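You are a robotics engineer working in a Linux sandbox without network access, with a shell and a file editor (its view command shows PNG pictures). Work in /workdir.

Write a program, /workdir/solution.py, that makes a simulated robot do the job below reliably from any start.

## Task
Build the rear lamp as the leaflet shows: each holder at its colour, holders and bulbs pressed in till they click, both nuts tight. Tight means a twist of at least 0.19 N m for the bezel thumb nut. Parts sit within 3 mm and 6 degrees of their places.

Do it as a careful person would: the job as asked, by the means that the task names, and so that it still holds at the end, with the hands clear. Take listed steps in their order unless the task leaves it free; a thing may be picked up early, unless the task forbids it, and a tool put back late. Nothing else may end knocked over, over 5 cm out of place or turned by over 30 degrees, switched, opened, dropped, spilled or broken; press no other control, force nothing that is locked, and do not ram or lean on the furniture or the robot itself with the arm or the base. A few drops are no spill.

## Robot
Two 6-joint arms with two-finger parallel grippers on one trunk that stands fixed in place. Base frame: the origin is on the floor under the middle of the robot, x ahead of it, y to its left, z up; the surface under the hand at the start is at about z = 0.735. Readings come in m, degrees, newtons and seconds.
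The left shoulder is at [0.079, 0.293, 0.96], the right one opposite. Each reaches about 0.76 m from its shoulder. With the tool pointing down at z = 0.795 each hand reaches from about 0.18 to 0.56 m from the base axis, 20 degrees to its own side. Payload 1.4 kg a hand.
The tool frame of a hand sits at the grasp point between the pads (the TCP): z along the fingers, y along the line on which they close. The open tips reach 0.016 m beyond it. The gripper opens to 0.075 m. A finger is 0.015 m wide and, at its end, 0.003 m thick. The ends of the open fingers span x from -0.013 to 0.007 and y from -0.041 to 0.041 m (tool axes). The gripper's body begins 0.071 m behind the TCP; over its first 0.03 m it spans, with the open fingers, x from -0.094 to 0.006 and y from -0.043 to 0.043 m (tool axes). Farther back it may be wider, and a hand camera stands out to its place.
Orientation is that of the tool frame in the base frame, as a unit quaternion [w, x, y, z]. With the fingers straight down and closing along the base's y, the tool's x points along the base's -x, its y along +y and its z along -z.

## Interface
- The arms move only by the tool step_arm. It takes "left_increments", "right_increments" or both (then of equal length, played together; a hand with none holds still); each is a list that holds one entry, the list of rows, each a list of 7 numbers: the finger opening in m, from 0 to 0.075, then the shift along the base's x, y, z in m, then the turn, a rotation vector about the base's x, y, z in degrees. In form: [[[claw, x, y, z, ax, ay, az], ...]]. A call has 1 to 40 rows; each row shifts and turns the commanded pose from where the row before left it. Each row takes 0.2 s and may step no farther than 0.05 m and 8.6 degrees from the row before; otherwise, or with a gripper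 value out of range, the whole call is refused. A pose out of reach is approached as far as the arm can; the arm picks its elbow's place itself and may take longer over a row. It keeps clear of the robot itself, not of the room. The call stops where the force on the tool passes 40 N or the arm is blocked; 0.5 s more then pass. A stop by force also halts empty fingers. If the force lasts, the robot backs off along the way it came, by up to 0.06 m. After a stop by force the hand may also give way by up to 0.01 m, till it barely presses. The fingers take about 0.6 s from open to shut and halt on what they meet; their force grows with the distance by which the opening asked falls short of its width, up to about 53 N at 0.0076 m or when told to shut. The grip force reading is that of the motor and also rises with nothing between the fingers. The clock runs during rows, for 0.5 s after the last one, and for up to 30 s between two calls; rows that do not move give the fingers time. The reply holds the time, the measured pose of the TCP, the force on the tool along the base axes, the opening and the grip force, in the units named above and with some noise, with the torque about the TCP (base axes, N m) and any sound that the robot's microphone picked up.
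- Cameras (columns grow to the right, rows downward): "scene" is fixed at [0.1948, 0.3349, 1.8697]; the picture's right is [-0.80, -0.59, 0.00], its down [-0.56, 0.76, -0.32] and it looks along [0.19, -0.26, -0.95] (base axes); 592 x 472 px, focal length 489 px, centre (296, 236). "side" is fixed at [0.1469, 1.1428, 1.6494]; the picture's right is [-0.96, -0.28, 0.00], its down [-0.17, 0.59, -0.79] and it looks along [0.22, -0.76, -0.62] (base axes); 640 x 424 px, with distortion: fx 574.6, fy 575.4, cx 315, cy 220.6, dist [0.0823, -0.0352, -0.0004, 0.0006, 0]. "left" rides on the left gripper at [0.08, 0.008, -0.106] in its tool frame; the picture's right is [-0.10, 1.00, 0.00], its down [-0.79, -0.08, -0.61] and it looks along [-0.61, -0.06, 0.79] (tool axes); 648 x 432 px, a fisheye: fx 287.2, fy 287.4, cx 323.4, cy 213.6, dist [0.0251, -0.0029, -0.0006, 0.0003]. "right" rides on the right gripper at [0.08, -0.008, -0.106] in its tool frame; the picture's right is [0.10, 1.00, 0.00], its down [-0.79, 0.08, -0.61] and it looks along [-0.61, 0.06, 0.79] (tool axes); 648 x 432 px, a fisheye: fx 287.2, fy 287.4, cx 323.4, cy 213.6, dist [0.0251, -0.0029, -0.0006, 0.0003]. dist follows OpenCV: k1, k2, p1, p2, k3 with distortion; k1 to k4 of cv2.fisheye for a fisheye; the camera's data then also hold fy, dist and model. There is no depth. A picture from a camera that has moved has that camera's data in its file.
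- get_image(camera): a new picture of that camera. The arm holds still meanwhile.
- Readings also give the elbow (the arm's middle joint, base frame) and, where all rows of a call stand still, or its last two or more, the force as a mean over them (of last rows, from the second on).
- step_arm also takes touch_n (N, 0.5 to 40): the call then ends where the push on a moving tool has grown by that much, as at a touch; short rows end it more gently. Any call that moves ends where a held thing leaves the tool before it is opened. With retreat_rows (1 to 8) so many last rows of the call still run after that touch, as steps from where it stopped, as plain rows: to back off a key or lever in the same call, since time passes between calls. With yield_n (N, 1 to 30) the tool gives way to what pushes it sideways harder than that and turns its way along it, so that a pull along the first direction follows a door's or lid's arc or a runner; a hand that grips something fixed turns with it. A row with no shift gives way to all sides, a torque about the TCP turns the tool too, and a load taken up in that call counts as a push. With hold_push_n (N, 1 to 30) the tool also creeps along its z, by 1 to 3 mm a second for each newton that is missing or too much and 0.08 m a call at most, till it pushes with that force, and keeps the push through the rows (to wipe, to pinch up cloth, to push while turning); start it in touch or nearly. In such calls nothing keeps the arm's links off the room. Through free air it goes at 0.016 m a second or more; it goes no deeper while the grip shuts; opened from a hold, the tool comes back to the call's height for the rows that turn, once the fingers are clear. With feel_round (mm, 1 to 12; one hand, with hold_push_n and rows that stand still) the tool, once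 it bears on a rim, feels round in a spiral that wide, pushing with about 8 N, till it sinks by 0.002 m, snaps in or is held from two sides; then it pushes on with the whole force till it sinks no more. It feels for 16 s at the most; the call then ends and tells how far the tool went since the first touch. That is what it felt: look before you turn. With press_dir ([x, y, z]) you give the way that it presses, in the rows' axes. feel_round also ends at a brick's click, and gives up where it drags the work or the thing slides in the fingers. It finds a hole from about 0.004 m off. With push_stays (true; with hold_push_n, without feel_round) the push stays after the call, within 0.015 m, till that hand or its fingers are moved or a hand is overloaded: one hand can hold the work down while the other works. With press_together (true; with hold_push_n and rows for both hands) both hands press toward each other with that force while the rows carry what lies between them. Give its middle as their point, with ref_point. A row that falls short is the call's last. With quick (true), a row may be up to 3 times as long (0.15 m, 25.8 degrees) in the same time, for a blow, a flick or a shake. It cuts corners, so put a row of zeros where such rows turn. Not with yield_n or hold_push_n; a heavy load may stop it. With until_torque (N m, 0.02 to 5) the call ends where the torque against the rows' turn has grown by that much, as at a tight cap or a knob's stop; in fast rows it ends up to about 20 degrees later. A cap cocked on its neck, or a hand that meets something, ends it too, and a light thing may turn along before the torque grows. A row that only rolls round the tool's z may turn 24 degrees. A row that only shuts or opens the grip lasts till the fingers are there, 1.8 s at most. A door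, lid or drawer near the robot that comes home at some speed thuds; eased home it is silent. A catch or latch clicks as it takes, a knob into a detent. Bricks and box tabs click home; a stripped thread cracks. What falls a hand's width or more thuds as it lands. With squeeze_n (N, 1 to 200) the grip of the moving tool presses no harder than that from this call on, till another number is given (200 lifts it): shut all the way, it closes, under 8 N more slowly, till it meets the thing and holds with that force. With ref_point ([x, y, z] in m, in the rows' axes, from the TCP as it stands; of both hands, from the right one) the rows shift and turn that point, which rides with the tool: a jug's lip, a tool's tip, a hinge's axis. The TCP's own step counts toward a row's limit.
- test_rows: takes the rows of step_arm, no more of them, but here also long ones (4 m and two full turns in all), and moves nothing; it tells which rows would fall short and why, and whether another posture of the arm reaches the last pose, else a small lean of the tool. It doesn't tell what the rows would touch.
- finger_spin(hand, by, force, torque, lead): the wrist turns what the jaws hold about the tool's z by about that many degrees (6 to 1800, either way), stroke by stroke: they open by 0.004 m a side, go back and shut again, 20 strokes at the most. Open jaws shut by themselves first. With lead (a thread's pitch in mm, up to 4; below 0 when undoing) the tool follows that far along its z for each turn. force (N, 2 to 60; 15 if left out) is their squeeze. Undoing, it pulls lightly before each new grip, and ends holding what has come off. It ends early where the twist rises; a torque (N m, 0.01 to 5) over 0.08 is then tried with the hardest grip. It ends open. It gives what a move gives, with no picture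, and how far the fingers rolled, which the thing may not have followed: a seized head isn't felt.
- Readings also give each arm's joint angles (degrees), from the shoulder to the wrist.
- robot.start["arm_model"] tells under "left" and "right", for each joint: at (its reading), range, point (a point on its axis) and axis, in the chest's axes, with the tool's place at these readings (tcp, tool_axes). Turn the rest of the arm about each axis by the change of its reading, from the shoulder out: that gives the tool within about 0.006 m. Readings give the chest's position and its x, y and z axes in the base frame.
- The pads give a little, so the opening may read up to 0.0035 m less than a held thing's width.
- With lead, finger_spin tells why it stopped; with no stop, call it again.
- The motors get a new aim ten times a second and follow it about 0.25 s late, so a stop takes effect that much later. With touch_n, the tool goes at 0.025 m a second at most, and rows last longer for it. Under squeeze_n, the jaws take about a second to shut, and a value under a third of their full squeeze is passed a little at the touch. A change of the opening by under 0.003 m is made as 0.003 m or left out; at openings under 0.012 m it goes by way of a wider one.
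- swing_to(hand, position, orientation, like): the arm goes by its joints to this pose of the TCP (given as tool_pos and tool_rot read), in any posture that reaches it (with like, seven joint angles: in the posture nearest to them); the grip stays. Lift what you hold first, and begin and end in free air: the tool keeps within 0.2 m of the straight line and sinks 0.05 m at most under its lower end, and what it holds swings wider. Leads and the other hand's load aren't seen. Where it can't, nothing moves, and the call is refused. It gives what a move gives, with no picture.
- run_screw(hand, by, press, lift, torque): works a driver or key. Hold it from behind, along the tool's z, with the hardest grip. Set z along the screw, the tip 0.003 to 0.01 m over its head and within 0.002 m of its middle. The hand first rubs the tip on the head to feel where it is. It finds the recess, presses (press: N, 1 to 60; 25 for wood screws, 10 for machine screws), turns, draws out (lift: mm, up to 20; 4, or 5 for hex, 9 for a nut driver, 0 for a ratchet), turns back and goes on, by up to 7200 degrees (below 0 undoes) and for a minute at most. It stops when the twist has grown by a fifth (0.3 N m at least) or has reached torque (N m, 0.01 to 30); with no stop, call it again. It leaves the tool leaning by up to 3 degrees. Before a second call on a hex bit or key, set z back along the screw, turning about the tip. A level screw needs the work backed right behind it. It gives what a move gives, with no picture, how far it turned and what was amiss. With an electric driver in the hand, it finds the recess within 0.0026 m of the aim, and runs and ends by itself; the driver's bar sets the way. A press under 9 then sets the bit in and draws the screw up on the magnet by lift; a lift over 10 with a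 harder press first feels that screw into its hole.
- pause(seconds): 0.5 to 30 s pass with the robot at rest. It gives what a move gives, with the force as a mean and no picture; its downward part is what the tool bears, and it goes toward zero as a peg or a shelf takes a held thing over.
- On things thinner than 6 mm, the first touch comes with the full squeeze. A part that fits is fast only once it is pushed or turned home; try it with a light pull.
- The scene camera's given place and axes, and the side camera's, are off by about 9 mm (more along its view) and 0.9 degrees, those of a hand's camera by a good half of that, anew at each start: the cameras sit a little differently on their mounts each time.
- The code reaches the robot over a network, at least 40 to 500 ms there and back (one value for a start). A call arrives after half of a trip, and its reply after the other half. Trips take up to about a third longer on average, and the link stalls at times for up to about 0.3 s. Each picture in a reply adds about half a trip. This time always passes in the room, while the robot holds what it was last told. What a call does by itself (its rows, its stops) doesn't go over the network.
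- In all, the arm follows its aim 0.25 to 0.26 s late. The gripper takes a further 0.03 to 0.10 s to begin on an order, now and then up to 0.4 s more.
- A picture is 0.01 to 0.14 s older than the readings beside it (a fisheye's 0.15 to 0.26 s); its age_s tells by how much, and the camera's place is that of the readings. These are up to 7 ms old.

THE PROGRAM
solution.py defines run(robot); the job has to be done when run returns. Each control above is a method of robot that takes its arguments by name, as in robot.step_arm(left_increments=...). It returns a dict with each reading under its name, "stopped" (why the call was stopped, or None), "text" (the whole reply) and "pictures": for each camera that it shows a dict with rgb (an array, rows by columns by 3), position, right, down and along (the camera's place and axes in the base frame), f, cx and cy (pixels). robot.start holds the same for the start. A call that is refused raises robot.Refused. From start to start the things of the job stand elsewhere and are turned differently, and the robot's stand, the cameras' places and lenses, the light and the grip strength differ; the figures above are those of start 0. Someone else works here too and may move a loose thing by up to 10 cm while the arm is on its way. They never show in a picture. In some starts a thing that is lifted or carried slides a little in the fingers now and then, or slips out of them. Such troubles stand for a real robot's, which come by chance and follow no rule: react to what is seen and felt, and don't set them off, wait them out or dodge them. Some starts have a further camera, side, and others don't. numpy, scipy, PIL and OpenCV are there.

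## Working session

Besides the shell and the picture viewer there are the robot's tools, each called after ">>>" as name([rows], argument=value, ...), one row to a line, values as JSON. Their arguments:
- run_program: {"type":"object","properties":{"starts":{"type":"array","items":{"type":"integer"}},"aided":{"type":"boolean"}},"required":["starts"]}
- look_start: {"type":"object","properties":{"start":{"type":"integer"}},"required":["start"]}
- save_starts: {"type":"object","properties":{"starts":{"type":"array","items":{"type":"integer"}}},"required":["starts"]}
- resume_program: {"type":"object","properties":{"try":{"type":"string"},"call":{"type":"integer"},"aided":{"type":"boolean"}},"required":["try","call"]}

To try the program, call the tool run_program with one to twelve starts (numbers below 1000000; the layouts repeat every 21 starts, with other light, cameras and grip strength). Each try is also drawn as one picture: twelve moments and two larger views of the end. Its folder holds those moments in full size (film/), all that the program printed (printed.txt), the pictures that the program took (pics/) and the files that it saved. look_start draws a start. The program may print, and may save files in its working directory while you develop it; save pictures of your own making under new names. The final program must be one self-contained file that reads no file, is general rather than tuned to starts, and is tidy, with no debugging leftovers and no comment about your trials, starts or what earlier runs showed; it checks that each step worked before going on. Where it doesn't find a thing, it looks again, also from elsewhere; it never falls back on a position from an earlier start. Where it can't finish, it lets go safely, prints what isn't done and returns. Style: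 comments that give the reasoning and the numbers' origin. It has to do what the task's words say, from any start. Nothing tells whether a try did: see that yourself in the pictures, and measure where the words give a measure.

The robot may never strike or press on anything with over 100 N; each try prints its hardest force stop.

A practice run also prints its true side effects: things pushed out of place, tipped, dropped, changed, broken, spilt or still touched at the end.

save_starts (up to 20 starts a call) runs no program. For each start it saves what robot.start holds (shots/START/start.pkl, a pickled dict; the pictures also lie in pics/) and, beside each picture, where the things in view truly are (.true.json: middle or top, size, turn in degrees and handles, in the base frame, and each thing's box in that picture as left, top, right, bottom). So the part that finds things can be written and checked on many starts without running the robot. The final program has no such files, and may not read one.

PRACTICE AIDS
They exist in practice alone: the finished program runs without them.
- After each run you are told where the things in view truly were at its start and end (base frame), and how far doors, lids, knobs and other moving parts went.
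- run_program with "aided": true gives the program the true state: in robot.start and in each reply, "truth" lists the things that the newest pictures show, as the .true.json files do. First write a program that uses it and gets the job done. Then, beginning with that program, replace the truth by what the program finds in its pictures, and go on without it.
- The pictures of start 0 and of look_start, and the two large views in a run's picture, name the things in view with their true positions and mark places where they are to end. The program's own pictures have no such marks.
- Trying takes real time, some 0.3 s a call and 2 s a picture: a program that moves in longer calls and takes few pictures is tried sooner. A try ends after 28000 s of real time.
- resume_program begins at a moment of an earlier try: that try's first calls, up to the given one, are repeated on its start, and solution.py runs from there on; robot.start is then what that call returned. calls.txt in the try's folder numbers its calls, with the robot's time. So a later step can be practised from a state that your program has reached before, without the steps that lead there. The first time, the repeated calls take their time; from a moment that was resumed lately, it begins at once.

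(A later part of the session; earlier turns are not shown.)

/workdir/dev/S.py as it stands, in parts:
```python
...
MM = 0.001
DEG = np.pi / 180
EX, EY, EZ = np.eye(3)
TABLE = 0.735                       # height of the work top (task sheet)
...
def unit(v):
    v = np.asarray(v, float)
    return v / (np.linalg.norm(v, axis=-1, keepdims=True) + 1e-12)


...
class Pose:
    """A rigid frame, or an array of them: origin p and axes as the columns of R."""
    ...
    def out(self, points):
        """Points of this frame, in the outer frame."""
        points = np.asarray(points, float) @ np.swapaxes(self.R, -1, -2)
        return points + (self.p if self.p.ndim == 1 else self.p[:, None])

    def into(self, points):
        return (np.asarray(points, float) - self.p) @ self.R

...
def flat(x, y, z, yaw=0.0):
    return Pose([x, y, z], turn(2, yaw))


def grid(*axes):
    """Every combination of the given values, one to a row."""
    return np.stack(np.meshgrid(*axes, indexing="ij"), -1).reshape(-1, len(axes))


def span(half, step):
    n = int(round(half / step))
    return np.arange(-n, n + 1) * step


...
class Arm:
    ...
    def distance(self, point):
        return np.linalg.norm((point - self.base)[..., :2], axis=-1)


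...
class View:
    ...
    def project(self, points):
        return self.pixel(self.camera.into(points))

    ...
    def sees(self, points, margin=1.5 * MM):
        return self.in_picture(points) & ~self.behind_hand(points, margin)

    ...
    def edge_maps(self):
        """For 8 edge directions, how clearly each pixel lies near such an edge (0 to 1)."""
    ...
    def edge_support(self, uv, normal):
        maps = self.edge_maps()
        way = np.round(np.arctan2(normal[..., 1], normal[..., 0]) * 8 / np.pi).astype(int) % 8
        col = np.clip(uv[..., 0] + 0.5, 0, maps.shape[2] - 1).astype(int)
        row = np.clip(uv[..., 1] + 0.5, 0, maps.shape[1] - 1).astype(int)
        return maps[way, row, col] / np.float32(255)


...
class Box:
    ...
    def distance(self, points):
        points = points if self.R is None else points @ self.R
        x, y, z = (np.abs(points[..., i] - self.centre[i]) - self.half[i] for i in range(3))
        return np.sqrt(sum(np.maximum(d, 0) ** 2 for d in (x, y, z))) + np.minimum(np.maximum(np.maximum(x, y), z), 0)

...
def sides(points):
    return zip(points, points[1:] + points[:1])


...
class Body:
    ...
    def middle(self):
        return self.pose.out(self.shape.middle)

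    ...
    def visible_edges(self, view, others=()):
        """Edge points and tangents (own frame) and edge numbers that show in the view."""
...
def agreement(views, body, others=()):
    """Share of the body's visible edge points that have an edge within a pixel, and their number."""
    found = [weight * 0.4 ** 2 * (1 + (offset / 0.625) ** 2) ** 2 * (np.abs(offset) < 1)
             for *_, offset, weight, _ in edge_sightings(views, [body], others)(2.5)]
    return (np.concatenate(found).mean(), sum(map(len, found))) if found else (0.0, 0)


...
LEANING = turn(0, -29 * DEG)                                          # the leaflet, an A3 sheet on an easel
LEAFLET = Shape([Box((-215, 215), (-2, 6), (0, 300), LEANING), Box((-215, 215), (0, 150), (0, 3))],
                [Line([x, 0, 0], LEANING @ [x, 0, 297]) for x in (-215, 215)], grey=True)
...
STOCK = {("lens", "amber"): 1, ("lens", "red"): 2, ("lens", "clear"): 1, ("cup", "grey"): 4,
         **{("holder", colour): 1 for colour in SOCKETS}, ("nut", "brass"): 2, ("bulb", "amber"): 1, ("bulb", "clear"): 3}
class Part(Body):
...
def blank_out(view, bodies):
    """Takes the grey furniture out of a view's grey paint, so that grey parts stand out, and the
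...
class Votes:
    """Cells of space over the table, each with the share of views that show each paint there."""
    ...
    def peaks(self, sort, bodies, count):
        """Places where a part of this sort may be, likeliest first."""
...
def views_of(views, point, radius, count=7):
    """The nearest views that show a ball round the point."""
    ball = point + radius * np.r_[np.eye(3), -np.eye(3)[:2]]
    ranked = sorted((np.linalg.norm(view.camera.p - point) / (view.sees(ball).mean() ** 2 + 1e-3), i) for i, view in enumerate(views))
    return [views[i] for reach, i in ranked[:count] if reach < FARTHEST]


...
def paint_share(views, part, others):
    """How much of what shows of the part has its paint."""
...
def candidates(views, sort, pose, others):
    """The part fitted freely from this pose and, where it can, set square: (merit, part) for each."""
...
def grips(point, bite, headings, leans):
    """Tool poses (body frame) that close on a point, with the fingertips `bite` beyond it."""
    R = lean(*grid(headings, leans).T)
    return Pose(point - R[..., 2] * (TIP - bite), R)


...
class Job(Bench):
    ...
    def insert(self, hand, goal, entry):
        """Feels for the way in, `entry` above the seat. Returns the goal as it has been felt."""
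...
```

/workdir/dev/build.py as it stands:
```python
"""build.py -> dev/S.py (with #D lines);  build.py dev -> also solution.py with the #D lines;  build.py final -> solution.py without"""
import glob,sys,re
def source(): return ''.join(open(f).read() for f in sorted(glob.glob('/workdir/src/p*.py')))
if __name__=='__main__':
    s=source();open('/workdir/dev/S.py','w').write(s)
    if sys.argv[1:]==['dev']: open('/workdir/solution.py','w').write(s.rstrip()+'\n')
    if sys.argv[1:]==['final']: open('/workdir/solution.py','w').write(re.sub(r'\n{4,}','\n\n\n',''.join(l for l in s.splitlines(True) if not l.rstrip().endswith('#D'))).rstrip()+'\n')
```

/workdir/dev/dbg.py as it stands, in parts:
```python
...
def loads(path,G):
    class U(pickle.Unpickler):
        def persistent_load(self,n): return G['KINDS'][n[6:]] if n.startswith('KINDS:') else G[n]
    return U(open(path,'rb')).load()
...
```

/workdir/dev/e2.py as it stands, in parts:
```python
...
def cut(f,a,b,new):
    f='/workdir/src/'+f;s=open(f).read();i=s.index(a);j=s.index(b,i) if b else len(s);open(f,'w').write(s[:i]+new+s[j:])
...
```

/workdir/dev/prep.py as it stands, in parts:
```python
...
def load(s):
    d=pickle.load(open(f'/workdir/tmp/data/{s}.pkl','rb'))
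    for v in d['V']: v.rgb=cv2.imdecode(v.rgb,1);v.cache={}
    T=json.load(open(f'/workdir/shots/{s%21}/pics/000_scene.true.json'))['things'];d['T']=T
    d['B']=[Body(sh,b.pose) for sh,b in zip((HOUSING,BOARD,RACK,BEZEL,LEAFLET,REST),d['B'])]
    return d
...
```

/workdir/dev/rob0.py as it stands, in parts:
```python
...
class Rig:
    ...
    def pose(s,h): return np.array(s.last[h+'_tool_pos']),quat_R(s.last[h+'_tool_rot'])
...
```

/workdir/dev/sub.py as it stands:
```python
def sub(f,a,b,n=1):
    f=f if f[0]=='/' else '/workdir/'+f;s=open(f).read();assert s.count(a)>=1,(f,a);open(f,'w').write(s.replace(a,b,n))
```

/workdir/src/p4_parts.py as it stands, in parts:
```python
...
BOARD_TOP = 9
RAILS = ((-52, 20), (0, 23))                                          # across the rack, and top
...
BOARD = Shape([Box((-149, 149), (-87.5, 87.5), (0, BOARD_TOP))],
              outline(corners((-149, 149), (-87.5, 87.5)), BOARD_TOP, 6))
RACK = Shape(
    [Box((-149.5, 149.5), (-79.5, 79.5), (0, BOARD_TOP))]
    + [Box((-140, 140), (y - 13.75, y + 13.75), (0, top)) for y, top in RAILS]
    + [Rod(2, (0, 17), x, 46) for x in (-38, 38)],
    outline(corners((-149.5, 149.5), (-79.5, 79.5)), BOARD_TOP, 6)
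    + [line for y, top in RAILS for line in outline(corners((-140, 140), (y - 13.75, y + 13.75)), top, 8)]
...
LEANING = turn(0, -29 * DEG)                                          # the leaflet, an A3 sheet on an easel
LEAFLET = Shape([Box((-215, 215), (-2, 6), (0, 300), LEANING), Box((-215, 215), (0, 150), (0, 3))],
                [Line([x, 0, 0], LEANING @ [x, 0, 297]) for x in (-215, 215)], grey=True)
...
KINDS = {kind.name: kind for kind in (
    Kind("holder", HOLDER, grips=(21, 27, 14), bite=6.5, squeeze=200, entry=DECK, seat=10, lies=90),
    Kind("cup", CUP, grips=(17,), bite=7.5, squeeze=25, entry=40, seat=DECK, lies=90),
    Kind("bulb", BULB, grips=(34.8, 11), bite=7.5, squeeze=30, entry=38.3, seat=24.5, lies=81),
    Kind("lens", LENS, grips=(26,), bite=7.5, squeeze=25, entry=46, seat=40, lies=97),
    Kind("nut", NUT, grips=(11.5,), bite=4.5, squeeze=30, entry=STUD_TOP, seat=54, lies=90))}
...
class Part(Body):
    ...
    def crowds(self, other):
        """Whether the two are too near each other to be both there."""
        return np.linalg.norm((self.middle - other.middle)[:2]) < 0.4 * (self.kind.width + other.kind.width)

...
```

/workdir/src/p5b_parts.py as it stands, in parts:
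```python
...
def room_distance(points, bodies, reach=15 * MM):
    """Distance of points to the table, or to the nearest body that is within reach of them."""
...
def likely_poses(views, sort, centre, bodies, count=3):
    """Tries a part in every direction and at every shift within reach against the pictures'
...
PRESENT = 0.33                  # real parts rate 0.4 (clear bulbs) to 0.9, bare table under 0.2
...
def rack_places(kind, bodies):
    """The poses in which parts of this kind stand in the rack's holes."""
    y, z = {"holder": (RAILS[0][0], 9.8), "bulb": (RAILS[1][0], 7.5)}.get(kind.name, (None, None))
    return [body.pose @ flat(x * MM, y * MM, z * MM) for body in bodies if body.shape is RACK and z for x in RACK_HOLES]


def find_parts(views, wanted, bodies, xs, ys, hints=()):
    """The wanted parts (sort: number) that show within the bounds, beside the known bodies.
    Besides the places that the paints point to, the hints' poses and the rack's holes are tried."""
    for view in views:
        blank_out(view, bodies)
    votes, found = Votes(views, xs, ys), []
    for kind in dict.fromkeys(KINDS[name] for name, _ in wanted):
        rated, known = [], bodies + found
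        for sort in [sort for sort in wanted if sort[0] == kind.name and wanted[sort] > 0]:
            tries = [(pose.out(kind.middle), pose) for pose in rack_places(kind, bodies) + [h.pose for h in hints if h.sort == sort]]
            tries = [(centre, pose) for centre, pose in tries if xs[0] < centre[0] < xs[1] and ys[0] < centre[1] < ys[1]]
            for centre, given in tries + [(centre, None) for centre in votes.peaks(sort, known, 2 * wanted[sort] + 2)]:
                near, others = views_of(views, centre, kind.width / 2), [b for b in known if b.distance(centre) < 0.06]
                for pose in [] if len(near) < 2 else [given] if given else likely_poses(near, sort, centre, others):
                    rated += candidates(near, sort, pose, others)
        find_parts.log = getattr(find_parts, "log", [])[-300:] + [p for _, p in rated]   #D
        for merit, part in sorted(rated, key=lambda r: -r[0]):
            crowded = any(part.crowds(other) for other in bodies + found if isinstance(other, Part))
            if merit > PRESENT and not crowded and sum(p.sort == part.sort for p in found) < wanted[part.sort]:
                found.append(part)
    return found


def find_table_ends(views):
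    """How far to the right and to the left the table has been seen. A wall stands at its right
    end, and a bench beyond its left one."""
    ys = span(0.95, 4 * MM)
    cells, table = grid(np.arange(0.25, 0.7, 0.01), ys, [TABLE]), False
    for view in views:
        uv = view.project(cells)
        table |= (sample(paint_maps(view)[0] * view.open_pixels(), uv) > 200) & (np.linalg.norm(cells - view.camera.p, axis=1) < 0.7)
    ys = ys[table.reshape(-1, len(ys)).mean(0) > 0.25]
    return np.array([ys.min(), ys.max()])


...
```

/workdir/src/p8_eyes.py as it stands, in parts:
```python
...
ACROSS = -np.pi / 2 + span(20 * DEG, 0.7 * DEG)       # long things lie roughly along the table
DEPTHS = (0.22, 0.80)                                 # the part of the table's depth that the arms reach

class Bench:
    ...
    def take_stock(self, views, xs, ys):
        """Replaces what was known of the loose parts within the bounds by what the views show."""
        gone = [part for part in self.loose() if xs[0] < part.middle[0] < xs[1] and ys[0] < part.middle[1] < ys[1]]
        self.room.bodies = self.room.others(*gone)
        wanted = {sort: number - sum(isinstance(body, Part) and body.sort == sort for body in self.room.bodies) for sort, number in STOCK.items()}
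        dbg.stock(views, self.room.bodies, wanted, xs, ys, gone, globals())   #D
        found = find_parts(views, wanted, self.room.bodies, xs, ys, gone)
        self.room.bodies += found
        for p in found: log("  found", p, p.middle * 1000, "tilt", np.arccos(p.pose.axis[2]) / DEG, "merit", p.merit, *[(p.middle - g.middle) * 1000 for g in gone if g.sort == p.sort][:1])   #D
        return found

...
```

View /workdir/start0/pics/000_scene.png

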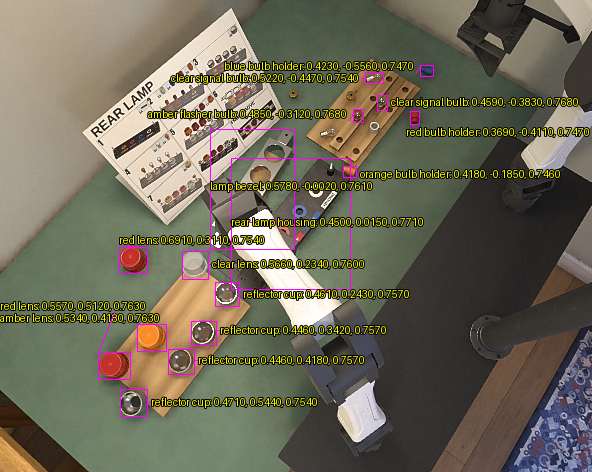

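```bash
cd /workdir && cat dev/u6.py dev/prep.py dev/cat.py dev/e2.py | head -150; python3 - <<'E'
import json
t=json.load(open('/workdir/shots/0/pics/000_scene.true.json'))
T=t['things'] if isinstance(t,dict) else t
for x in T: print(x)
E
```

```text
from prep import *
import vw
def crops(V,p,B,n=2):
    half=int(p.shape.radius*287/0.2*1.25);U=views_of(V,p.middle,0.012,n)
    return [cv2.resize(i,(130,130),interpolation=cv2.INTER_AREA) for i in shot(None,U,[p],[b for b in B if b is not p],(p.middle,half),3)]
if __name__=='__main__':
  for s in [int(a) for a in sys.argv[1:]]:
    d=load(s);V=d['V'];B=d['B'];off=np.r_[(B[0].pose.p-d['T'][0]['centre'])[:2],0];find_parts.log=[]
    V=[v for v in V if v.q[2]>35*DEG and not (v.arm.hand=='right' and V.index(v)>41 and agreement([v],B[2])[0]<0.4)];d['V']=V;ends=find_table_ends(V);e0=find_table_ends(V[:8]+V[9:11]+V[14:22]+V[23:25])-ends;t=time.time();F=find_parts(V,STOCK,B,(0.26,0.8),ends+[0.02,-0.02]);print('==',s,len(F),round(time.time()-t),(ends-[B[2].pose.p[1],B[1].pose.p[1]])*1000,e0*1000)
    out=[]
    for p in F:
        T=[t for t in d['T'] if (p.sort[0] in t['name'].split()[-1])]
        e=[(np.linalg.norm(p.middle-off-t['centre'])*1000,t) for t in T];e=min(e,key=lambda x:x[0]) if e else (99,None)
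        tilt=np.degrees(np.arccos(p.pose.axis[2]));rest=[q.merit for q in find_parts.log if q.sort==p.sort and q not in F and all(np.linalg.norm(q.middle-f.middle)>0.012 for f in F)]
        (p.merit<0.65 or tilt>25 and e[0]>30 or e[0]<30 and abs(tilt-e[1]['tilt'])>6) and out.append(f"{p.sort[1][:2]}{p.sort[0][0]} {p.merit:.2f}/{max(rest+[0]):.2f} "+(f"e{e[0]:.0f},{tilt-e[1]['tilt']:.0f}" if e[0]<30 else f't{tilt:.0f}'))
    print(' | '.join(out),flush=True)
    pickle.dump((F,find_parts.log),open(f'../tmp/data/F{s}.pkl','wb'))
  vw.grid([i for p in F for i in crops(V,p,B+F)],12)
from lab import *
import lab,glob,json
def load(s):
    d=pickle.load(open(f'/workdir/tmp/data/{s}.pkl','rb'))
    for v in d['V']: v.rgb=cv2.imdecode(v.rgb,1);v.cache={}
    T=json.load(open(f'/workdir/shots/{s%21}/pics/000_scene.true.json'))['things'];d['T']=T
    d['B']=[Body(sh,b.pose) for sh,b in zip((HOUSING,BOARD,RACK,BEZEL,LEAFLET,REST),d['B'])]
    return d
if __name__=='__main__':
  lab.OUT=open('/dev/null','w')
  for f in sorted(glob.glob(f'/workdir/runs/{sys.argv[1]}_start*/state.pkl')):
    s=int(f.split('start')[1].split('/')[0]);d=pickle.load(open(f,'rb'));V=d['V'];g=d['g'];png=[v.rgb for v in V]
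    for v in V: v.rgb=cv2.imdecode(v.rgb,1)
    t=time.time()
    try: B=furnish(g,V)
    except Trouble as e: print(s,e);continue
    T={t['name']:t for t in json.load(open(f'/workdir/shots/{s%21}/pics/000_scene.true.json'))['things']}
    print(s,round(time.time()-t),'res',(np.array([v.tool.minus(v.reckoned()) for v in V])/s6).std(0),[float(round(agreement(V[::3],b,B)[0],2)) for b in B],'dH',(B[0].pose.p-T['rear lamp housing']['centre'])[:2]*1000,'dZ',(B[3].pose.p-T['lamp bezel']['centre'])[:2]*1000,flush=True)
    for v,p in zip(V,png): v.rgb=p;v.cache={}
    pickle.dump(dict(g=g,V=V,B=B),open(f'/workdir/tmp/data/{s}.pkl','wb'))
import sys,numpy as np;from PIL import Image;from vw import grid
a=sys.argv[1:];cols=int(a.pop(0));sc=float(a.pop(0))
grid([np.array(Image.open(f).convert('RGB')) for f in a],cols,labels=[f.split('/')[-1] for f in a],scale=sc)
from sub import sub
def cut(f,a,b,new):
    f='/workdir/src/'+f;s=open(f).read();i=s.index(a);j=s.index(b,i) if b else len(s);open(f,'w').write(s[:i]+new+s[j:])
if __name__=='__main__':
  cut('p5b_parts.py','def refine(','def rack_places(','''def refine(views, part, others, resting=False):
    """Fits a part to the views, which stay as they were, and rates the result. One that rests
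    squarely on something keeps its height and tilt, and is the likelier for it."""
    tools = [view.tool for view in views]
    part.expect(*(([3 * MM, 3 * MM, 0.2 * MM], [0.2 * DEG, 0.2 * DEG, 8 * DEG]) if resting else ([3 * MM] * 3, [6 * DEG] * 3)))
    fit(views, [part], others, (3, 2), view_sd=VIEW_SD / 2)
    merit = rating(views, part, others) + usualness(part.pose.axis) + 0.06 * resting
    for view, tool in zip(views, tools):
        view.put(tool)
    return merit - 0.04 * max(abs(unrest(part.kind, part.pose, others)) / MM - 1.2, 0)


def at_rest(kind, pose, bodies):
    """The pose set square on what is under it, standing or lying, if it is near such a rest."""
    tilt = min((0, kind.lies, np.pi), key=lambda tilt: abs(np.arccos(np.clip(pose.axis[2], -1, 1)) - tilt))
    R, pivot = turn(2, np.arctan2(*pose.axis[1::-1])) @ turn(1, tilt), EZ * kind.grips[0]
    heights = span(6 * MM, 0.4 * MM)[:, None] * EZ
    poses = Pose(pose.out(pivot) - R @ pivot + heights, np.tile(R, (len(heights), 1, 1)))
    wobble = np.abs(unrest(kind, poses, bodies))
    return poses[wobble.argmin()] if wobble.min() < 1 * MM and angle_between(R[:, 2], pose.axis) < 25 * DEG else None


def candidates(views, sort, pose, others):
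    """The part fitted freely from this pose and, where it can, set square: (merit, part) for each."""
    free = Part(sort, pose)
    found = [(refine(views, free, others), free)]
    square = at_rest(free.kind, pose, others) or at_rest(free.kind, free.pose, others)
    if square:
        part = Part(sort, square)
        found.append((refine(views, part, others, True), part))
    for merit, part in found: part.merit = merit   #D
    return found


''')
  sub('src/p5b_parts.py','''                    part = Part(sort, pose)
                    rated.append((refine(near, part, others), part))
                    part.merit = rated[-1][0]   #D
''','''                    rated += candidates(near, sort, pose, others)
''')
  sub('src/p7_plan.py','balls += [(x, y, -78, 17)','balls += [(x, y, -78, 20)')
  sub('src/p7_plan.py','''    for play in (11 * MM, 7 * MM, 4 * MM):
        options.append(room.strain(arm, poses, min(width + play, WIDE)))''','''    for play, price in ((11 * MM, 0), (7 * MM, 0.7), (4 * MM, 2.5)):
        options.append(room.strain(arm, poses, min(width + play, WIDE)) + price)''')
  sub('src/p7_plan.py','np.where(gap > -1.5 * MM,','np.where(gap > -1 * MM,')
  sub('src/p7_plan.py','destinations(arm, part.kind, grip.final,','destinations(room, arm, part, grip.final,')
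  cut('p7_plan.py','def destinations(',None,'''def destinations(room, arm, part, final, seat, spot, leaning, lay_price, leeway):
    """Where a hold with this lean can bring a part: purpose, its price, the poses, their own prices."""
    kind = part.kind
    if final and abs(leaning) < MOST_LEAN[kind.name] + leeway:
        yield "home", abs(leaning), spun(seat), 0
    elif final and kind.name == "bulb" and abs(leaning) < 66 * DEG:
        yield "loose", 1.5 + (leaning < 0), spun(seat), 0       # leaning backward, the globe hides the holder
    # The hand can lean by some 40 degrees either way before it meets the table, which is hardly enough
    # to stand up a lying part. Let go a little askew, the part rights itself: it would topple at 25.
    for askew in np.array([0, 6, 12]) * DEG if kind.name != "bulb" and abs(leaning) < 66 * DEG else ():
        R = turn(2, SPINS) @ turn(1, np.sign(leaning) * askew)
        yield "stand", 2.5 + 20 * leeway + (askew / (9 * DEG)) ** 2, set_on(kind, spot, R), 0
    if abs(leaning) > 25 * DEG:
        places = set_on(kind, spot, turn(2, SPINS) @ turn(1, np.sign(leaning) * kind.lies))
        toward = np.arctan2(places.axis[:, 1], places.axis[:, 0]) + np.pi
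        after = places.out(EZ[None] * kind.grips[0])[:, 0], lean(toward, 40 * DEG)       # the hold that will stand it up
        after = Pose(after[0] - after[1][..., 2] * (TIP - kind.bite), after[1])
        yield "lay", lay_price + 20 * leeway, places, np.minimum(room.strain(arm, after, kind.width + LET_GO, [part]), 6) - 0.8


def set_on(kind, spot, R):
    """The poses with these axes at which a part touches the table with its middle over the spot."""
    return Pose(spot - R @ kind.middle - EZ * ((kind.skin - kind.middle) @ R[0, 2]).min(), R)


''')
  cut('p9_job.py','    def follow(','class Job(','''    def fitted(self, view, guess, start):
        tool, body = view.tool, self.body
        body.pose = tool @ guess
        body.expect([1 * MM, 0.4 * MM, 1 * MM], [1 * DEG, 1.5 * DEG, 1 * DEG], tool.R).pose = tool @ start
        fit([view], [body], view_sd=FIXED, reaches=(3, 2))
        view.put(tool)
        return agreement([view], body)[0], tool.inv() @ body.pose

    def follow(self, view):
        """Finds the body between the fingers. The pads hold it on their middle plane, in which it
        may slide and turn. One camera hardly sees a slide along its line of sight, so there it is
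        taken to have gone the way its weight pulls; and only a much better fit is believed."""
        body, tool, centre = self.body, view.tool, self.held.out(self.grip.hold.out([0, 0, TIP / 2]))
        share, held = self.fitted(view, self.taken, self.held)
        slides, tries = np.arange(-3, 13, 0.75)[:, None] * MM * unit(-tool.R[2] * [1, 0, 1]), []
        for pitch in span(24 * DEG, 4 * DEG):
            turned = Pose(centre, turn(1, pitch)) @ Pose(-centre) @ self.held
            body.pose = tool @ turned
            score = support([view], body, slides @ tool.R.T) - 0.003 * (np.linalg.norm(slides, axis=1) / MM + abs(pitch) / DEG)
            tries.append((score.max(), turned.shifted(slides[score.argmax()])))
        start = max(tries, key=lambda t: t[0])[1]
        if np.linalg.norm(start.p - held.p) > 1.5 * MM:
            better, slid = self.fitted(view, start, start)
            log("SLID?", share, better, slid.minus(self.held) / s6)   #D
            if better > max(share + 0.15, 0.5):
                log("SLID")   #D
                share, held, self.taken = better, slid, start
        self.held, body.pose = held, tool @ held
        log("in hand", share, self.held.minus(self.taken) / s6, dbg.truth(body, tool))   #D
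        return share


''')
{'name': 'rear lamp housing', 'centre': [0.45, 0.015, 0.771], 'size': [0.36, 0.096, 0.072], 'yaw': -90.0, 'tilt': 0, 'foot_top_z': [0.735, 0.807], 'box': [231, 158, 350, 289]}
{'name': 'reflector cup', 'centre': [0.471, 0.544, 0.754], 'size': [0.051, 0.051, 0.026], 'yaw': 21.0, 'tilt': 14, 'foot_top_z': [0.733, 0.775], 'box': [120, 389, 147, 416]}
{'name': 'amber lens', 'centre': [0.534, 0.418, 0.763], 'size': [0.058, 0.058, 0.038], 'yaw': -180.0, 'tilt': 0, 'foot_top_z': [0.744, 0.782], 'box': [137, 324, 166, 351]}
{'name': 'reflector cup', 'centre': [0.446, 0.418, 0.757], 'size': [0.051, 0.051, 0.026], 'yaw': -180.0, 'tilt': 0, 'foot_top_z': [0.744, 0.77], 'box': [168, 349, 194, 374]}
{'name': 'red lens', 'centre': [0.691, 0.311, 0.754], 'size': [0.058, 0.058, 0.038], 'yaw': -146.0, 'tilt': 0, 'foot_top_z': [0.735, 0.773], 'box': [119, 247, 147, 273]}
{'name': 'reflector cup', 'centre': [0.446, 0.342, 0.757], 'size': [0.051, 0.051, 0.026], 'yaw': -180.0, 'tilt': 0, 'foot_top_z': [0.744, 0.77], 'box': [191, 321, 216, 345]}
{'name': 'red lens', 'centre': [0.557, 0.512, 0.763], 'size': [0.058, 0.058, 0.038], 'yaw': 13.0, 'tilt': 0, 'foot_top_z': [0.744, 0.782], 'box': [98, 352, 130, 379]}
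{'name': 'reflector cup', 'centre': [0.461, 0.243, 0.757], 'size': [0.051, 0.051, 0.026], 'yaw': 167.0, 'tilt': 0, 'foot_top_z': [0.744, 0.77], 'box': [215, 282, 239, 306]}
{'name': 'clear lens', 'centre': [0.566, 0.234, 0.76], 'size': [0.058, 0.058, 0.038], 'yaw': -2.0, 'tilt': 13, 'foot_top_z': [0.732, 0.788], 'box': [182, 251, 208, 279]}
{'name': 'lamp bezel', 'centre': [0.578, -0.002, 0.761], 'size': [0.352, 0.066, 0.005], 'yaw': -83.0, 'tilt': 0, 'foot_top_z': [0.759, 0.764], 'box': [210, 129, 294, 249]}
{'name': 'orange bulb holder', 'centre': [0.418, -0.185, 0.746], 'size': [0.023, 0.023, 0.03], 'yaw': 106.0, 'tilt': 90, 'foot_top_z': [0.732, 0.76], 'box': [343, 166, 356, 177]}
{'name': 'amber flasher bulb', 'centre': [0.485, -0.312, 0.768], 'size': [0.026, 0.024, 0.047], 'yaw': 0.0, 'tilt': 0, 'foot_top_z': [0.744, 0.791], 'box': [353, 109, 363, 122]}
{'name': 'red bulb holder', 'centre': [0.369, -0.411, 0.747], 'size': [0.023, 0.023, 0.03], 'yaw': 31.0, 'tilt': 90, 'foot_top_z': [0.73, 0.763], 'box': [410, 111, 419, 124]}
{'name': 'clear signal bulb', 'centre': [0.522, -0.447, 0.754], 'size': [0.026, 0.024, 0.047], 'yaw': -36.0, 'tilt': 81, 'foot_top_z': [0.739, 0.77], 'box': [365, 72, 383, 83]}
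{'name': 'blue bulb holder', 'centre': [0.423, -0.556, 0.747], 'size': [0.023, 0.023, 0.03], 'yaw': 107.0, 'tilt': 90, 'foot_top_z': [0.73, 0.763], 'box': [420, 65, 433, 76]}
{'name': 'clear signal bulb', 'centre': [0.459, -0.383, 0.768], 'size': [0.026, 0.024, 0.047], 'yaw': 142.0, 'tilt': 0, 'foot_top_z': [0.744, 0.791], 'box': [377, 95, 387, 110]}
```

```bash
cd /workdir/dev && cat lab.py | head -60; cat vw.py; cat > x1.py <<'E'
import sys,time
sys.path.insert(0,'/workdir/dev')
import build;open('/workdir/dev/S.py','w').write(build.source())
import S,dbg,vw
from S import *
def crop(view,bodies,at,half=40,k=3,others=()):
    im=(255*(view.rgb/255)**0.7).astype(np.uint8);o=np.round(view.project(at)-half).astype(int);im=cv2.warpAffine(im,np.float32([[1,0,-o[0]],[0,1,-o[1]]]),(2*half,2*half))
    im=cv2.resize(im,None,fx=k,fy=k,interpolation=cv2.INTER_CUBIC)
    for b in bodies:
        l,t,n=b.visible_edges(view,[*bodies,*others])
        for u in (view.project(b.pose.out(l))-o+0.5)*k-0.5: cv2.circle(im,(int(u[0]*8),int(u[1]*8)),6,(255,0,255),-1,cv2.LINE_AA,3)
    return im
def stock(path): return dbg.loads(path,vars(S))
if __name__=='__main__':
    views,wanted,bodies,xs,ys,hints=stock('/workdir/runs/017_start0/stock/155.pkl')
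    for v in views: blank_out(v,bodies)
    c=np.array([.447,-.383,.7666]);U=views_of(views,c,0.012)
    p=Part(('bulb','clear'),flat(c[0],c[1],TABLE+0.0073))
    C=candidates(U,p.sort,p.pose,bodies);print([(m,q.middle) for m,q in C]);p=C[-1][1]
    print(agreement(U,p,bodies),paint_share(U,p,bodies))
    votes=Votes(views,xs,ys);P=votes.peaks(p.sort,bodies,20);print(np.array(P)*1000)
    c2=np.array([.815,.182,.7477]);U2=views_of(views,c2,0.012)
    vw.grid([crop(v,[p],c) for v in U]+[crop(v,[],c2) for v in U2],7)
E
python3 x1.py
```

```text
"""dev helpers for trials"""
import sys,pickle,time,os
from S import *
np.set_printoptions(precision=2,suppress=True,linewidth=200)
s6=np.r_[[MM]*3,[DEG]*3];sc=np.r_[[DEG]*6,[MM]*3,[DEG]*6]
OUT=None
def say(*a):
    global OUT
    if OUT is None: OUT=open('out.txt','w')
    print(*a,file=OUT,flush=True)
def aimed(arm,target,heading,tilt,dist):
    """tool pose whose camera sees target in the middle of its free field"""
    R=lean(heading,tilt);m=RECKONED_MOUNT[arm.hand];d=R@unit([-0.36,0,0.93])
    return Pose(target-d*dist-R@m.p,R)
def park(g,h):
    p=np.array([0.27,SIDE[h]*0.45,0.95]);g.go(h,Pose(p,lean(g.arms[h].bearing(p),0)))
def survey(g):
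    V=[]
    for h in HANDS: park(g,h)
    for h in HANDS:
        a=g.arms[h];s=SIDE[h];p=np.array([0.27,s*0.1,0.86]);g.go(h,Pose(p,lean(a.bearing(p),-25*DEG)),rest=2)
        F=[g.look(h)]
        for w in (0.03,0.055): g.set_fingers(h,w);F.append(g.look(h))
        g.set_fingers(h,WIDE)
        a.table_tint=np.median(tint(F[0].smooth())[60:200,200:450].reshape(-1,2),0)
        g.mount[h],f=calibrate_mount(F);say(h,'mount',f,g.mount[h].minus(RECKONED_MOUNT[h])/s6)
        for b,r,z,hd,t in SURVEY:
            p=a.base+r*turn(2,s*b*DEG)[:,0];p[2]=z
            g.go(h,Pose(p,lean(s*(b+hd)*DEG,t*DEG)),rest=2);V.append(g.look(h))
        park(g,h)
    return V
SURVEY=[(-30, 0.42, 0.87, 90, -30), (-45, 0.4, 0.87, 75, 30), (-40, 0.42, 0.87, 45, 30), (-50, 0.52, 0.9, 45, 20), (-35, 0.38, 0.87, 30, 30), (-30, 0.54, 0.87, 30, 20), (-25, 0.5, 0.87, 0, 10), (-5, 0.38, 0.87, 30, -10), (20, 0.34, 0.87, -15, 10), (0, 0.46, 0.87, -30, 10), (5, 0.48, 0.87, -90, 0), (30, 0.48, 0.87, -90, -10), (25, 0.52, 0.87, 45, 20), (25, 0.48, 0.87, 90, -10)]
def more(V,B):
    bz=B[3].pose;L=search_flat(V,LEAFLET,TABLE,bz.p[0]+np.array([0.03,0.15]),bz.p[1]+np.array([-.2,.2]),-np.pi/2+span(20*DEG,0.5*DEG))
    fit(V[::2],[L],B)
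    return [L,Body(REST,flat(*bz.p[:2],TABLE,bz.yaw))]
def furnish(g,V):
    H=calibrate_on_housing(V);arms=list(g.arms.values())
    for v in V: v.put(v.reckoned())
    ac=-np.pi/2+span(20*DEG,0.7*DEG)
    B=[H,search_flat(V,BOARD,TABLE,(0.4,0.62),(0.2,0.55),ac),search_flat(V,RACK,TABLE,(0.4,0.62),(-0.55,-0.2),np.r_[ac,ac+np.pi]),search_flat(V,BEZEL,0.759,(0.5,0.72),(-0.2,0.2),ac)]
    fit(V,B,arms=arms,reaches=(3,3,2))
    B+=more(V,B)
    say('res',(np.array([v.tool.minus(v.reckoned()) for v in V])/s6).std(0),[np.round(agreement(V,b,B),2) for b in B])
    for a in arms: say(a.hand,a.error/sc)
    for b in B: say(b.pose.p*1000,b.pose.yaw/DEG)
    return B
def dump(name,g,**k):
    for v in k.get('V',[]): v.cache={}
    r=g.robot;g.robot=None;rep=g.reply;g.reply={a:b for a,b in rep.items() if a!='pictures'}
    pickle.dump(dict(g=g,**k),open(name,'wb'));g.robot=r;g.reply=rep
def restore(path,robot):
    d=pickle.load(open(path,'rb'));g=d['g'];g.robot=robot;g.reply=robot.start;return d
def st(g,h,tag=''):
    r=g.reply;t=g.tool(h)
    say(tag,'t',r['t'],'p',t.p*1000,'aim-read',(g.aim[h].p-g.reading(h).p)*1000,'F',r[h+'_force'],'w',r[h+'_gripper_width'],r[h+'_grasp_force'],'|',r['stopped'],'|',[l for l in r['text'].split('\n') if not l.startswith(('left_','right_','t:','chest'))])
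def locate(views,body,others=(),r=0.006,step=0.0015,zs=(0,)):
    sh=grid(span(r,step),span(r,step),zs);s=support(views,body,sh,others);body.pose=body.pose.shifted(sh[s.argmax()]);return s.max()
def near(V,p,n=6):
    return sorted([v for v in V if v.sees(p[None]).all()],key=lambda v:np.linalg.norm(v.camera.p-p))[:n]
import numpy as np,cv2,pickle
from PIL import Image,ImageDraw
def grid(ims,cols,path='/workdir/tmp/m.png',labels=None,scale=1.0):
    ims=[np.clip(i,0,255).astype(np.uint8) for i in ims]
    ims=[np.dstack([i]*3) if i.ndim==2 else i for i in ims]
    if scale!=1: ims=[cv2.resize(i,None,fx=scale,fy=scale,interpolation=cv2.INTER_CUBIC if scale>1 else cv2.INTER_AREA) for i in ims]
    h=max(i.shape[0] for i in ims);w=max(i.shape[1] for i in ims)
    W=Image.new('RGB',(w*cols,h*((len(ims)+cols-1)//cols)));D=ImageDraw.Draw(W)
    for k,i in enumerate(ims):
        W.paste(Image.fromarray(i),((k%cols)*w,(k//cols)*h))
        if labels is not None: D.text(((k%cols)*w+3,(k//cols)*h+2),str(labels[k]),fill=(255,255,0))
    W.save(path)
[(np.float64(0.4961353117475874), array([ 0.45, -0.38,  0.77])), (np.float64(0.555379001361755), array([ 0.45, -0.38,  0.77]))]
(np.float64(0.5360993627073436), 435) 0.2613095238095238
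[[ 420. -308.  765.]
 [ 512. -440.  759.]
 [ 516. -228.  753.]
 [ 420.  436.  753.]
 [ 428.  236.  753.]
 [ 456.  224.  753.]
 [ 416.  352.  753.]
 [ 436.  544.  747.]
 [ 440.  436.  759.]
 [ 728.  192.  789.]
 [ 536.  220.  747.]
 [ 440.  260.  753.]
 [ 800.  176.  753.]
 [ 472.  560.  747.]
 [ 456.  524.  753.]
 [ 444.  328.  753.]
 [ 432.  400.  753.]
 [ 536.  252.  753.]
 [ 784. -248.  747.]
 [ 568.  256.  753.]]
```

View /workdir/tmp/m.png

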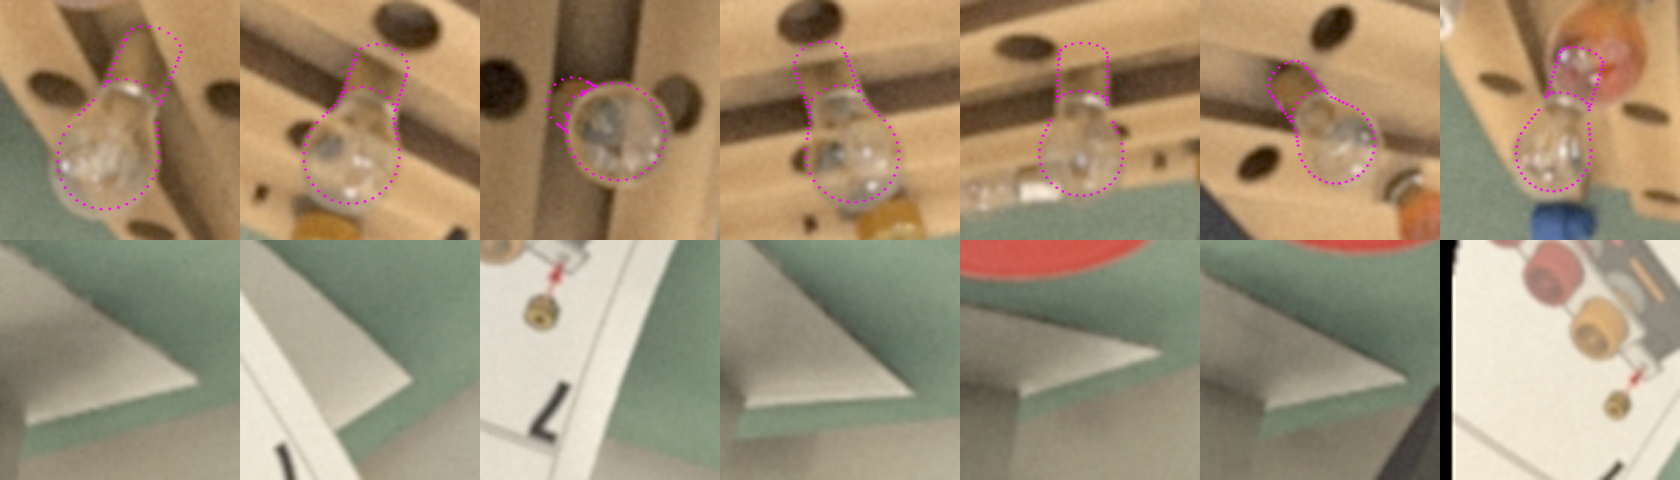

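```bash
cd /workdir/dev && cat > x2.py <<'E'
from x1 import *
views,wanted,bodies,xs,ys,hints=stock('/workdir/runs/017_start0/stock/155.pkl')
L=[b for b in bodies if b.shape is LEAFLET][0];print(L.pose.p,L.pose.yaw/DEG,L.pose.into([.815,.182,.735]))
out=[]
for c in (L.pose.out([-0.215,0.1,0]),L.pose.out([0.215,0.1,0])):
  for v in views_of(views,c,0.02,2):
    im=v.rgb.copy()
    for P in ([(-215,0,0),(215,0,0),(215,150,0),(-215,150,0)],[(-215,0,0),(215,0,0),tuple(LEANING@[215,0,300]),tuple(LEANING@[-215,0,300])]):
      for a,b in sides(P):
        for u in v.project(L.pose.out(np.linspace(a,b,40)*MM)): cv2.circle(im,(int(u[0]),int(u[1])),1,(255,0,255),-1)
    out.append(im)
vw.grid(out,2)
E
python3 x2.py
```

```text
[ 0.66 -0.02  0.73] -94.99999999999999 [-0.21  0.14  0.  ]
```

View /workdir/tmp/m.png

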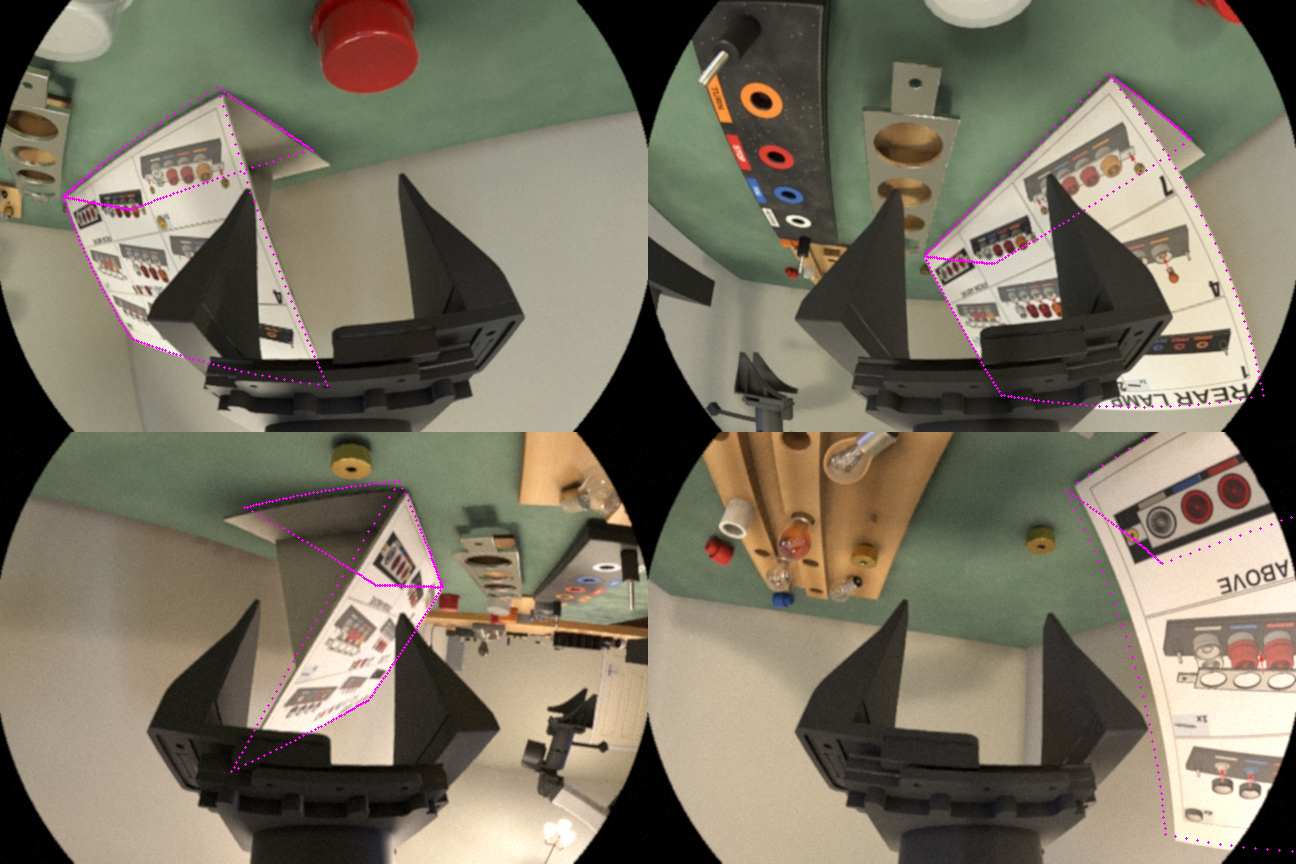

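```bash
cd /workdir/dev && cat > e3.py <<'E'
from e2 import *
sub('src/p4_parts.py','Box((-215, 215), (0, 150), (0, 3))','Box((-215, 215), (0, 185), (0, 3))')
sub('src/p8_eyes.py','DEPTHS = (0.22, 0.80) ','DEPTHS = (0.22, 0.77) ')
cut('p5b_parts.py','def find_parts(','def find_table_ends(','''def standing_bulbs(views, bodies, xs, ys, count=4):
    """Poses in which a bulb may stand on the rack or the board. A clear one takes on the colour of
    the wood there, so it is its round outline that is looked for."""
    radius, poses = 12.15 * MM, []
    for body in [body for body in bodies if body.shape in (RACK, BOARD)]:
        cells = grid(span(0.15, 2 * MM), span(0.088, 2 * MM), [0])
        tops = np.max([top * MM * (body.shape.distance(cells + EZ * (top - 1) * MM) < 0) for top in (BOARD_TOP, *(top for _, top in RAILS))], 0)
        feet = body.pose.out(cells + EZ * (tops[:, None] - 1.7 * MM))
        centres, total, weight = feet + EZ * KINDS["bulb"].grips[0], np.zeros(len(cells)), np.full(len(cells), 1.0)
        wanted = (feet[:, 0] > xs[0]) & (feet[:, 0] < xs[1]) & (feet[:, 1] > ys[0]) & (feet[:, 1] < ys[1])
        for view in views:
            near = np.nonzero(wanted & (np.linalg.norm(centres - view.camera.p, axis=1) < 0.26))[0]
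            near = near[view.sees(centres[near], radius)]
            toward = unit(view.camera.p - centres[near])
            across = unit(np.cross(toward, EX + EY / 3))
            angles = np.arange(16)[:, None, None] * np.pi / 8
            rim = view.project(centres[near] + radius * (np.cos(angles) * across + np.sin(angles) * np.cross(toward, across)))
            total[near] += np.sqrt(view.edge_support(rim, rim - view.project(centres[near]))).mean(0)
            weight[near] += 1
        score = (total / weight).reshape(151, -1)
        score = np.where(score == ndimage.maximum_filter(score, 9), score, 0).ravel()
        poses += [(score[k], Pose(feet[k])) for k in np.argsort(-score)[:count] if score[k] > 0]
    standing_bulbs.log = [(round(float(s), 2), (p.p * 1000).round()) for s, p in sorted(poses, key=lambda p: -p[0])]   #D
    return [pose for _, pose in sorted(poses, key=lambda p: -p[0])[:count]]


def find_parts(views, wanted, bodies, xs, ys, hints=()):
    """The wanted parts (sort: number) that show within the bounds, beside the known bodies.
    Besides the places that the paints point to, the hints' poses and the rack's holes are tried."""
    for view in views:
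        blank_out(view, bodies)
    votes, found = Votes(views, xs, ys), []
    for kind in dict.fromkeys(KINDS[name] for name, _ in wanted):
        rated, known = [], bodies + found
        for sort in [sort for sort in wanted if sort[0] == kind.name and wanted[sort] > 0]:
            poses = rack_places(kind, bodies) + [hint.pose for hint in hints if hint.sort == sort]
            poses += standing_bulbs(views, bodies, xs, ys) if sort == ("bulb", "clear") else []
            tries = [(pose.out(kind.middle), pose) for pose in poses]
            tries = [(centre, pose) for centre, pose in tries if xs[0] < centre[0] < xs[1] and ys[0] < centre[1] < ys[1]]
            for centre, given in tries + [(centre, None) for centre in votes.peaks(sort, known, 2 * wanted[sort] + 2)]:
                near, others = views_of(views, centre, kind.width / 2), [b for b in known if b.distance(centre) < 0.06]
                for pose in [] if len(near) < 2 else [given] if given else likely_poses(near, sort, centre, others):
                    rated += candidates(near, sort, pose, others)
        find_parts.log = getattr(find_parts, "log", [])[-300:] + [p for _, p in rated]   #D
        for merit, part in sorted(rated, key=lambda r: -r[0]):
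            crowded = any(part.crowds(other) for other in bodies + found if isinstance(other, Part))
            if merit > PRESENT and not crowded and sum(p.sort == part.sort for p in found) < wanted[part.sort]:
                found.append(part)
    return found


''')
E
python3 e3.py; cat > x3.py <<'E'
from x1 import *
views,wanted,bodies,xs,ys,hints=stock('/workdir/runs/017_start0/stock/155.pkl')
for v in views: v.edge_maps()
t=time.time();standing_bulbs(views,bodies,DEPTHS,ys,8);print(time.time()-t,standing_bulbs.log)
t=time.time();F=find_parts(views,wanted,bodies,DEPTHS,ys);print(time.time()-t)
for p in F: print(p,p.middle*1000,round(p.merit,2))
print(sorted([(round(float(q.merit),2),str(q),(q.middle*1000).round().tolist()) for q in find_parts.log if q not in F and all(np.linalg.norm(q.middle-f.middle)>0.015 for f in F)])[-6:])
E
python3 x3.py
```

```text
0.29657697677612305 [(0.5, array([ 473., -311.,  742.])), (0.42, array([ 421., -311.,  742.])), (0.36, array([422., 350., 742.])), (0.36, array([437., 248., 742.])), (0.36, array([ 447., -381.,  742.])), (0.35, array([420., 414., 742.])), (0.33, array([451., 254., 742.])), (0.31, array([ 423., -347.,  753.])), (0.29, array([ 449., -407.,  742.])), (0.28, array([424., 328., 742.])), (0.28, array([ 521., -367.,  742.])), (0.28, array([ 465., -379.,  756.])), (0.28, array([ 439., -237.,  742.])), (0.28, array([532., 420., 742.])), (0.26, array([530., 476., 742.])), (0.25, array([402., 386., 742.]))]
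30.292037963867188
amber lens [520.46 418.8  762.49] 0.9
red lens [543.82 513.1  762.43] 0.82
clear lens [553.78 234.21 760.11] 0.68
red lens [681.22 314.73 755.17] 0.6
grey cup [432.1  343.29 757.05] 0.92
grey cup [447.53 243.39 757.  ] 0.87
grey cup [432.34 418.54 757.05] 0.85
grey cup [458.51 544.   752.86] 0.65
white holder [ 420.77 -311.53  759.78] 0.96
blue holder [ 411.72 -555.2   746.36] 0.91
red holder [ 356.43 -410.2   746.43] 0.81
orange holder [ 405.36 -184.32  746.21] 0.73
brass nut [ 654.36 -279.73  743.09] 0.94
brass nut [ 525.42 -360.42  752.31] 0.86
amber bulb [ 473.13 -310.79  766.67] 0.7
clear bulb [ 507.74 -238.54  754.57] 0.64
clear bulb [ 509.49 -446.92  754.58] 0.57
[(0.34, 'white holder', [525.0, -228.0, 757.0]), (0.35, 'grey cup', [417.0, -310.0, 780.0]), (0.36, 'red holder', [411.0, 47.0, 766.0]), (0.38, 'clear bulb', [428.0, 429.0, 768.0]), (0.39, 'blue holder', [396.0, -30.0, 766.0]), (0.41, 'blue holder', [403.0, -16.0, 770.0])]
```

```bash
cd /workdir/dev && cat > e3.py <<'E'
from e2 import *
sub('src/p5b_parts.py','''        wanted = (feet[:, 0] > xs[0]) & (feet[:, 0] < xs[1]) & (feet[:, 1] > ys[0]) & (feet[:, 1] < ys[1])
''','''        wanted = within(feet, xs, ys) & (room_distance(centres - EZ * 20 * MM, bodies) > 5 * MM)
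''')
sub('src/p5b_parts.py','''tries = [(centre, pose) for centre, pose in tries if xs[0] < centre[0] < xs[1] and ys[0] < centre[1] < ys[1]]''','''tries = [(centre, pose) for centre, pose in tries if within(centre, xs, ys)]''')
sub('src/p5b_parts.py','standing_bulbs(views, bodies, xs, ys) if','standing_bulbs(views, known, xs, ys) if')
sub('src/p5b_parts.py','def standing_bulbs(views, bodies, xs, ys, count=4):','''def within(points, xs, ys):
    return (points[..., 0] > xs[0]) & (points[..., 0] < xs[1]) & (points[..., 1] > ys[0]) & (points[..., 1] < ys[1])


def standing_bulbs(views, bodies, xs, ys, count=5):''')
sub('src/p8_eyes.py','if xs[0] < part.middle[0] < xs[1] and ys[0] < part.middle[1] < ys[1]]','if within(part.middle, xs, ys)]')
E
python3 e3.py; cat > x3.py <<'E'
from x1 import *
views,wanted,bodies,xs,ys,hints=stock('/workdir/runs/017_start0/stock/155.pkl')
t=time.time();F=find_parts(views,wanted,bodies,DEPTHS,ys);print(time.time()-t,standing_bulbs.log)
for p in F[-4:]: print(p,p.middle*1000,round(p.merit,2))
E
python3 x3.py; cat > x4.py <<'E'
from prep import *
for s in range(106,127):
    d=load(s);V=d['V'];B=d['B'];off=np.r_[(B[0].pose.p-d['T'][0]['centre'])[:2],0];find_parts.log=[]
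    V=[v for v in V if v.q[2]>35*DEG and not (v.arm.hand=='right' and V.index(v)>41 and agreement([v],B[2])[0]<0.4)];ends=find_table_ends(V)
    import S;S.ALL=[];c0=S.candidates
    def c(*a):
        r=c0(*a);S.ALL+=[p for m,p in r];return r
    S.candidates=c;F=find_parts(V,STOCK,B,DEPTHS,ends+[0.02,-0.02]);S.candidates=c0
    o=[]
    for so in STOCK:
        tr=[p.merit for p in F if p.sort==so];fa=[(q.merit,q) for q in S.ALL if q.sort==so and not any(q.crowds(f) for f in F)]
        fa=max(fa,key=lambda x:x[0]) if fa else (0,None)
        o.append(f"{so[1][:2]}{so[0][0]} {min(tr+[9]):.2f}/{fa[0]:.2f}"+('H' if fa[1] and B[0].distance(fa[1].middle)<0.025 else ''))
    miss=[t['name'] for t in d['T'][1:] if 'bezel' not in t['name'] and min(np.linalg.norm(p.middle-off-t['centre']) for p in F)>0.012]
    print(s,len(F),' '.join(o),miss,flush=True)
E
nohup python3 x4.py > ../tmp/x4.out 2>&1 &
```

```text
30.797941207885742 [(0.5, array([ 473., -311.,  742.])), (0.36, array([422., 350., 742.])), (0.36, array([437., 248., 742.])), (0.36, array([ 447., -381.,  742.])), (0.34, array([422., 414., 742.])), (0.33, array([451., 254., 742.])), (0.31, array([ 423., -347.,  753.])), (0.29, array([ 449., -407.,  742.])), (0.28, array([ 465., -379.,  756.])), (0.26, array([530., 476., 742.]))]
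amber bulb [ 473.13 -310.79  766.67] 0.7
clear bulb [ 507.74 -238.54  754.57] 0.64
clear bulb [ 509.49 -446.92  754.58] 0.57
clear bulb [ 447.55 -381.91  766.55] 0.53
```

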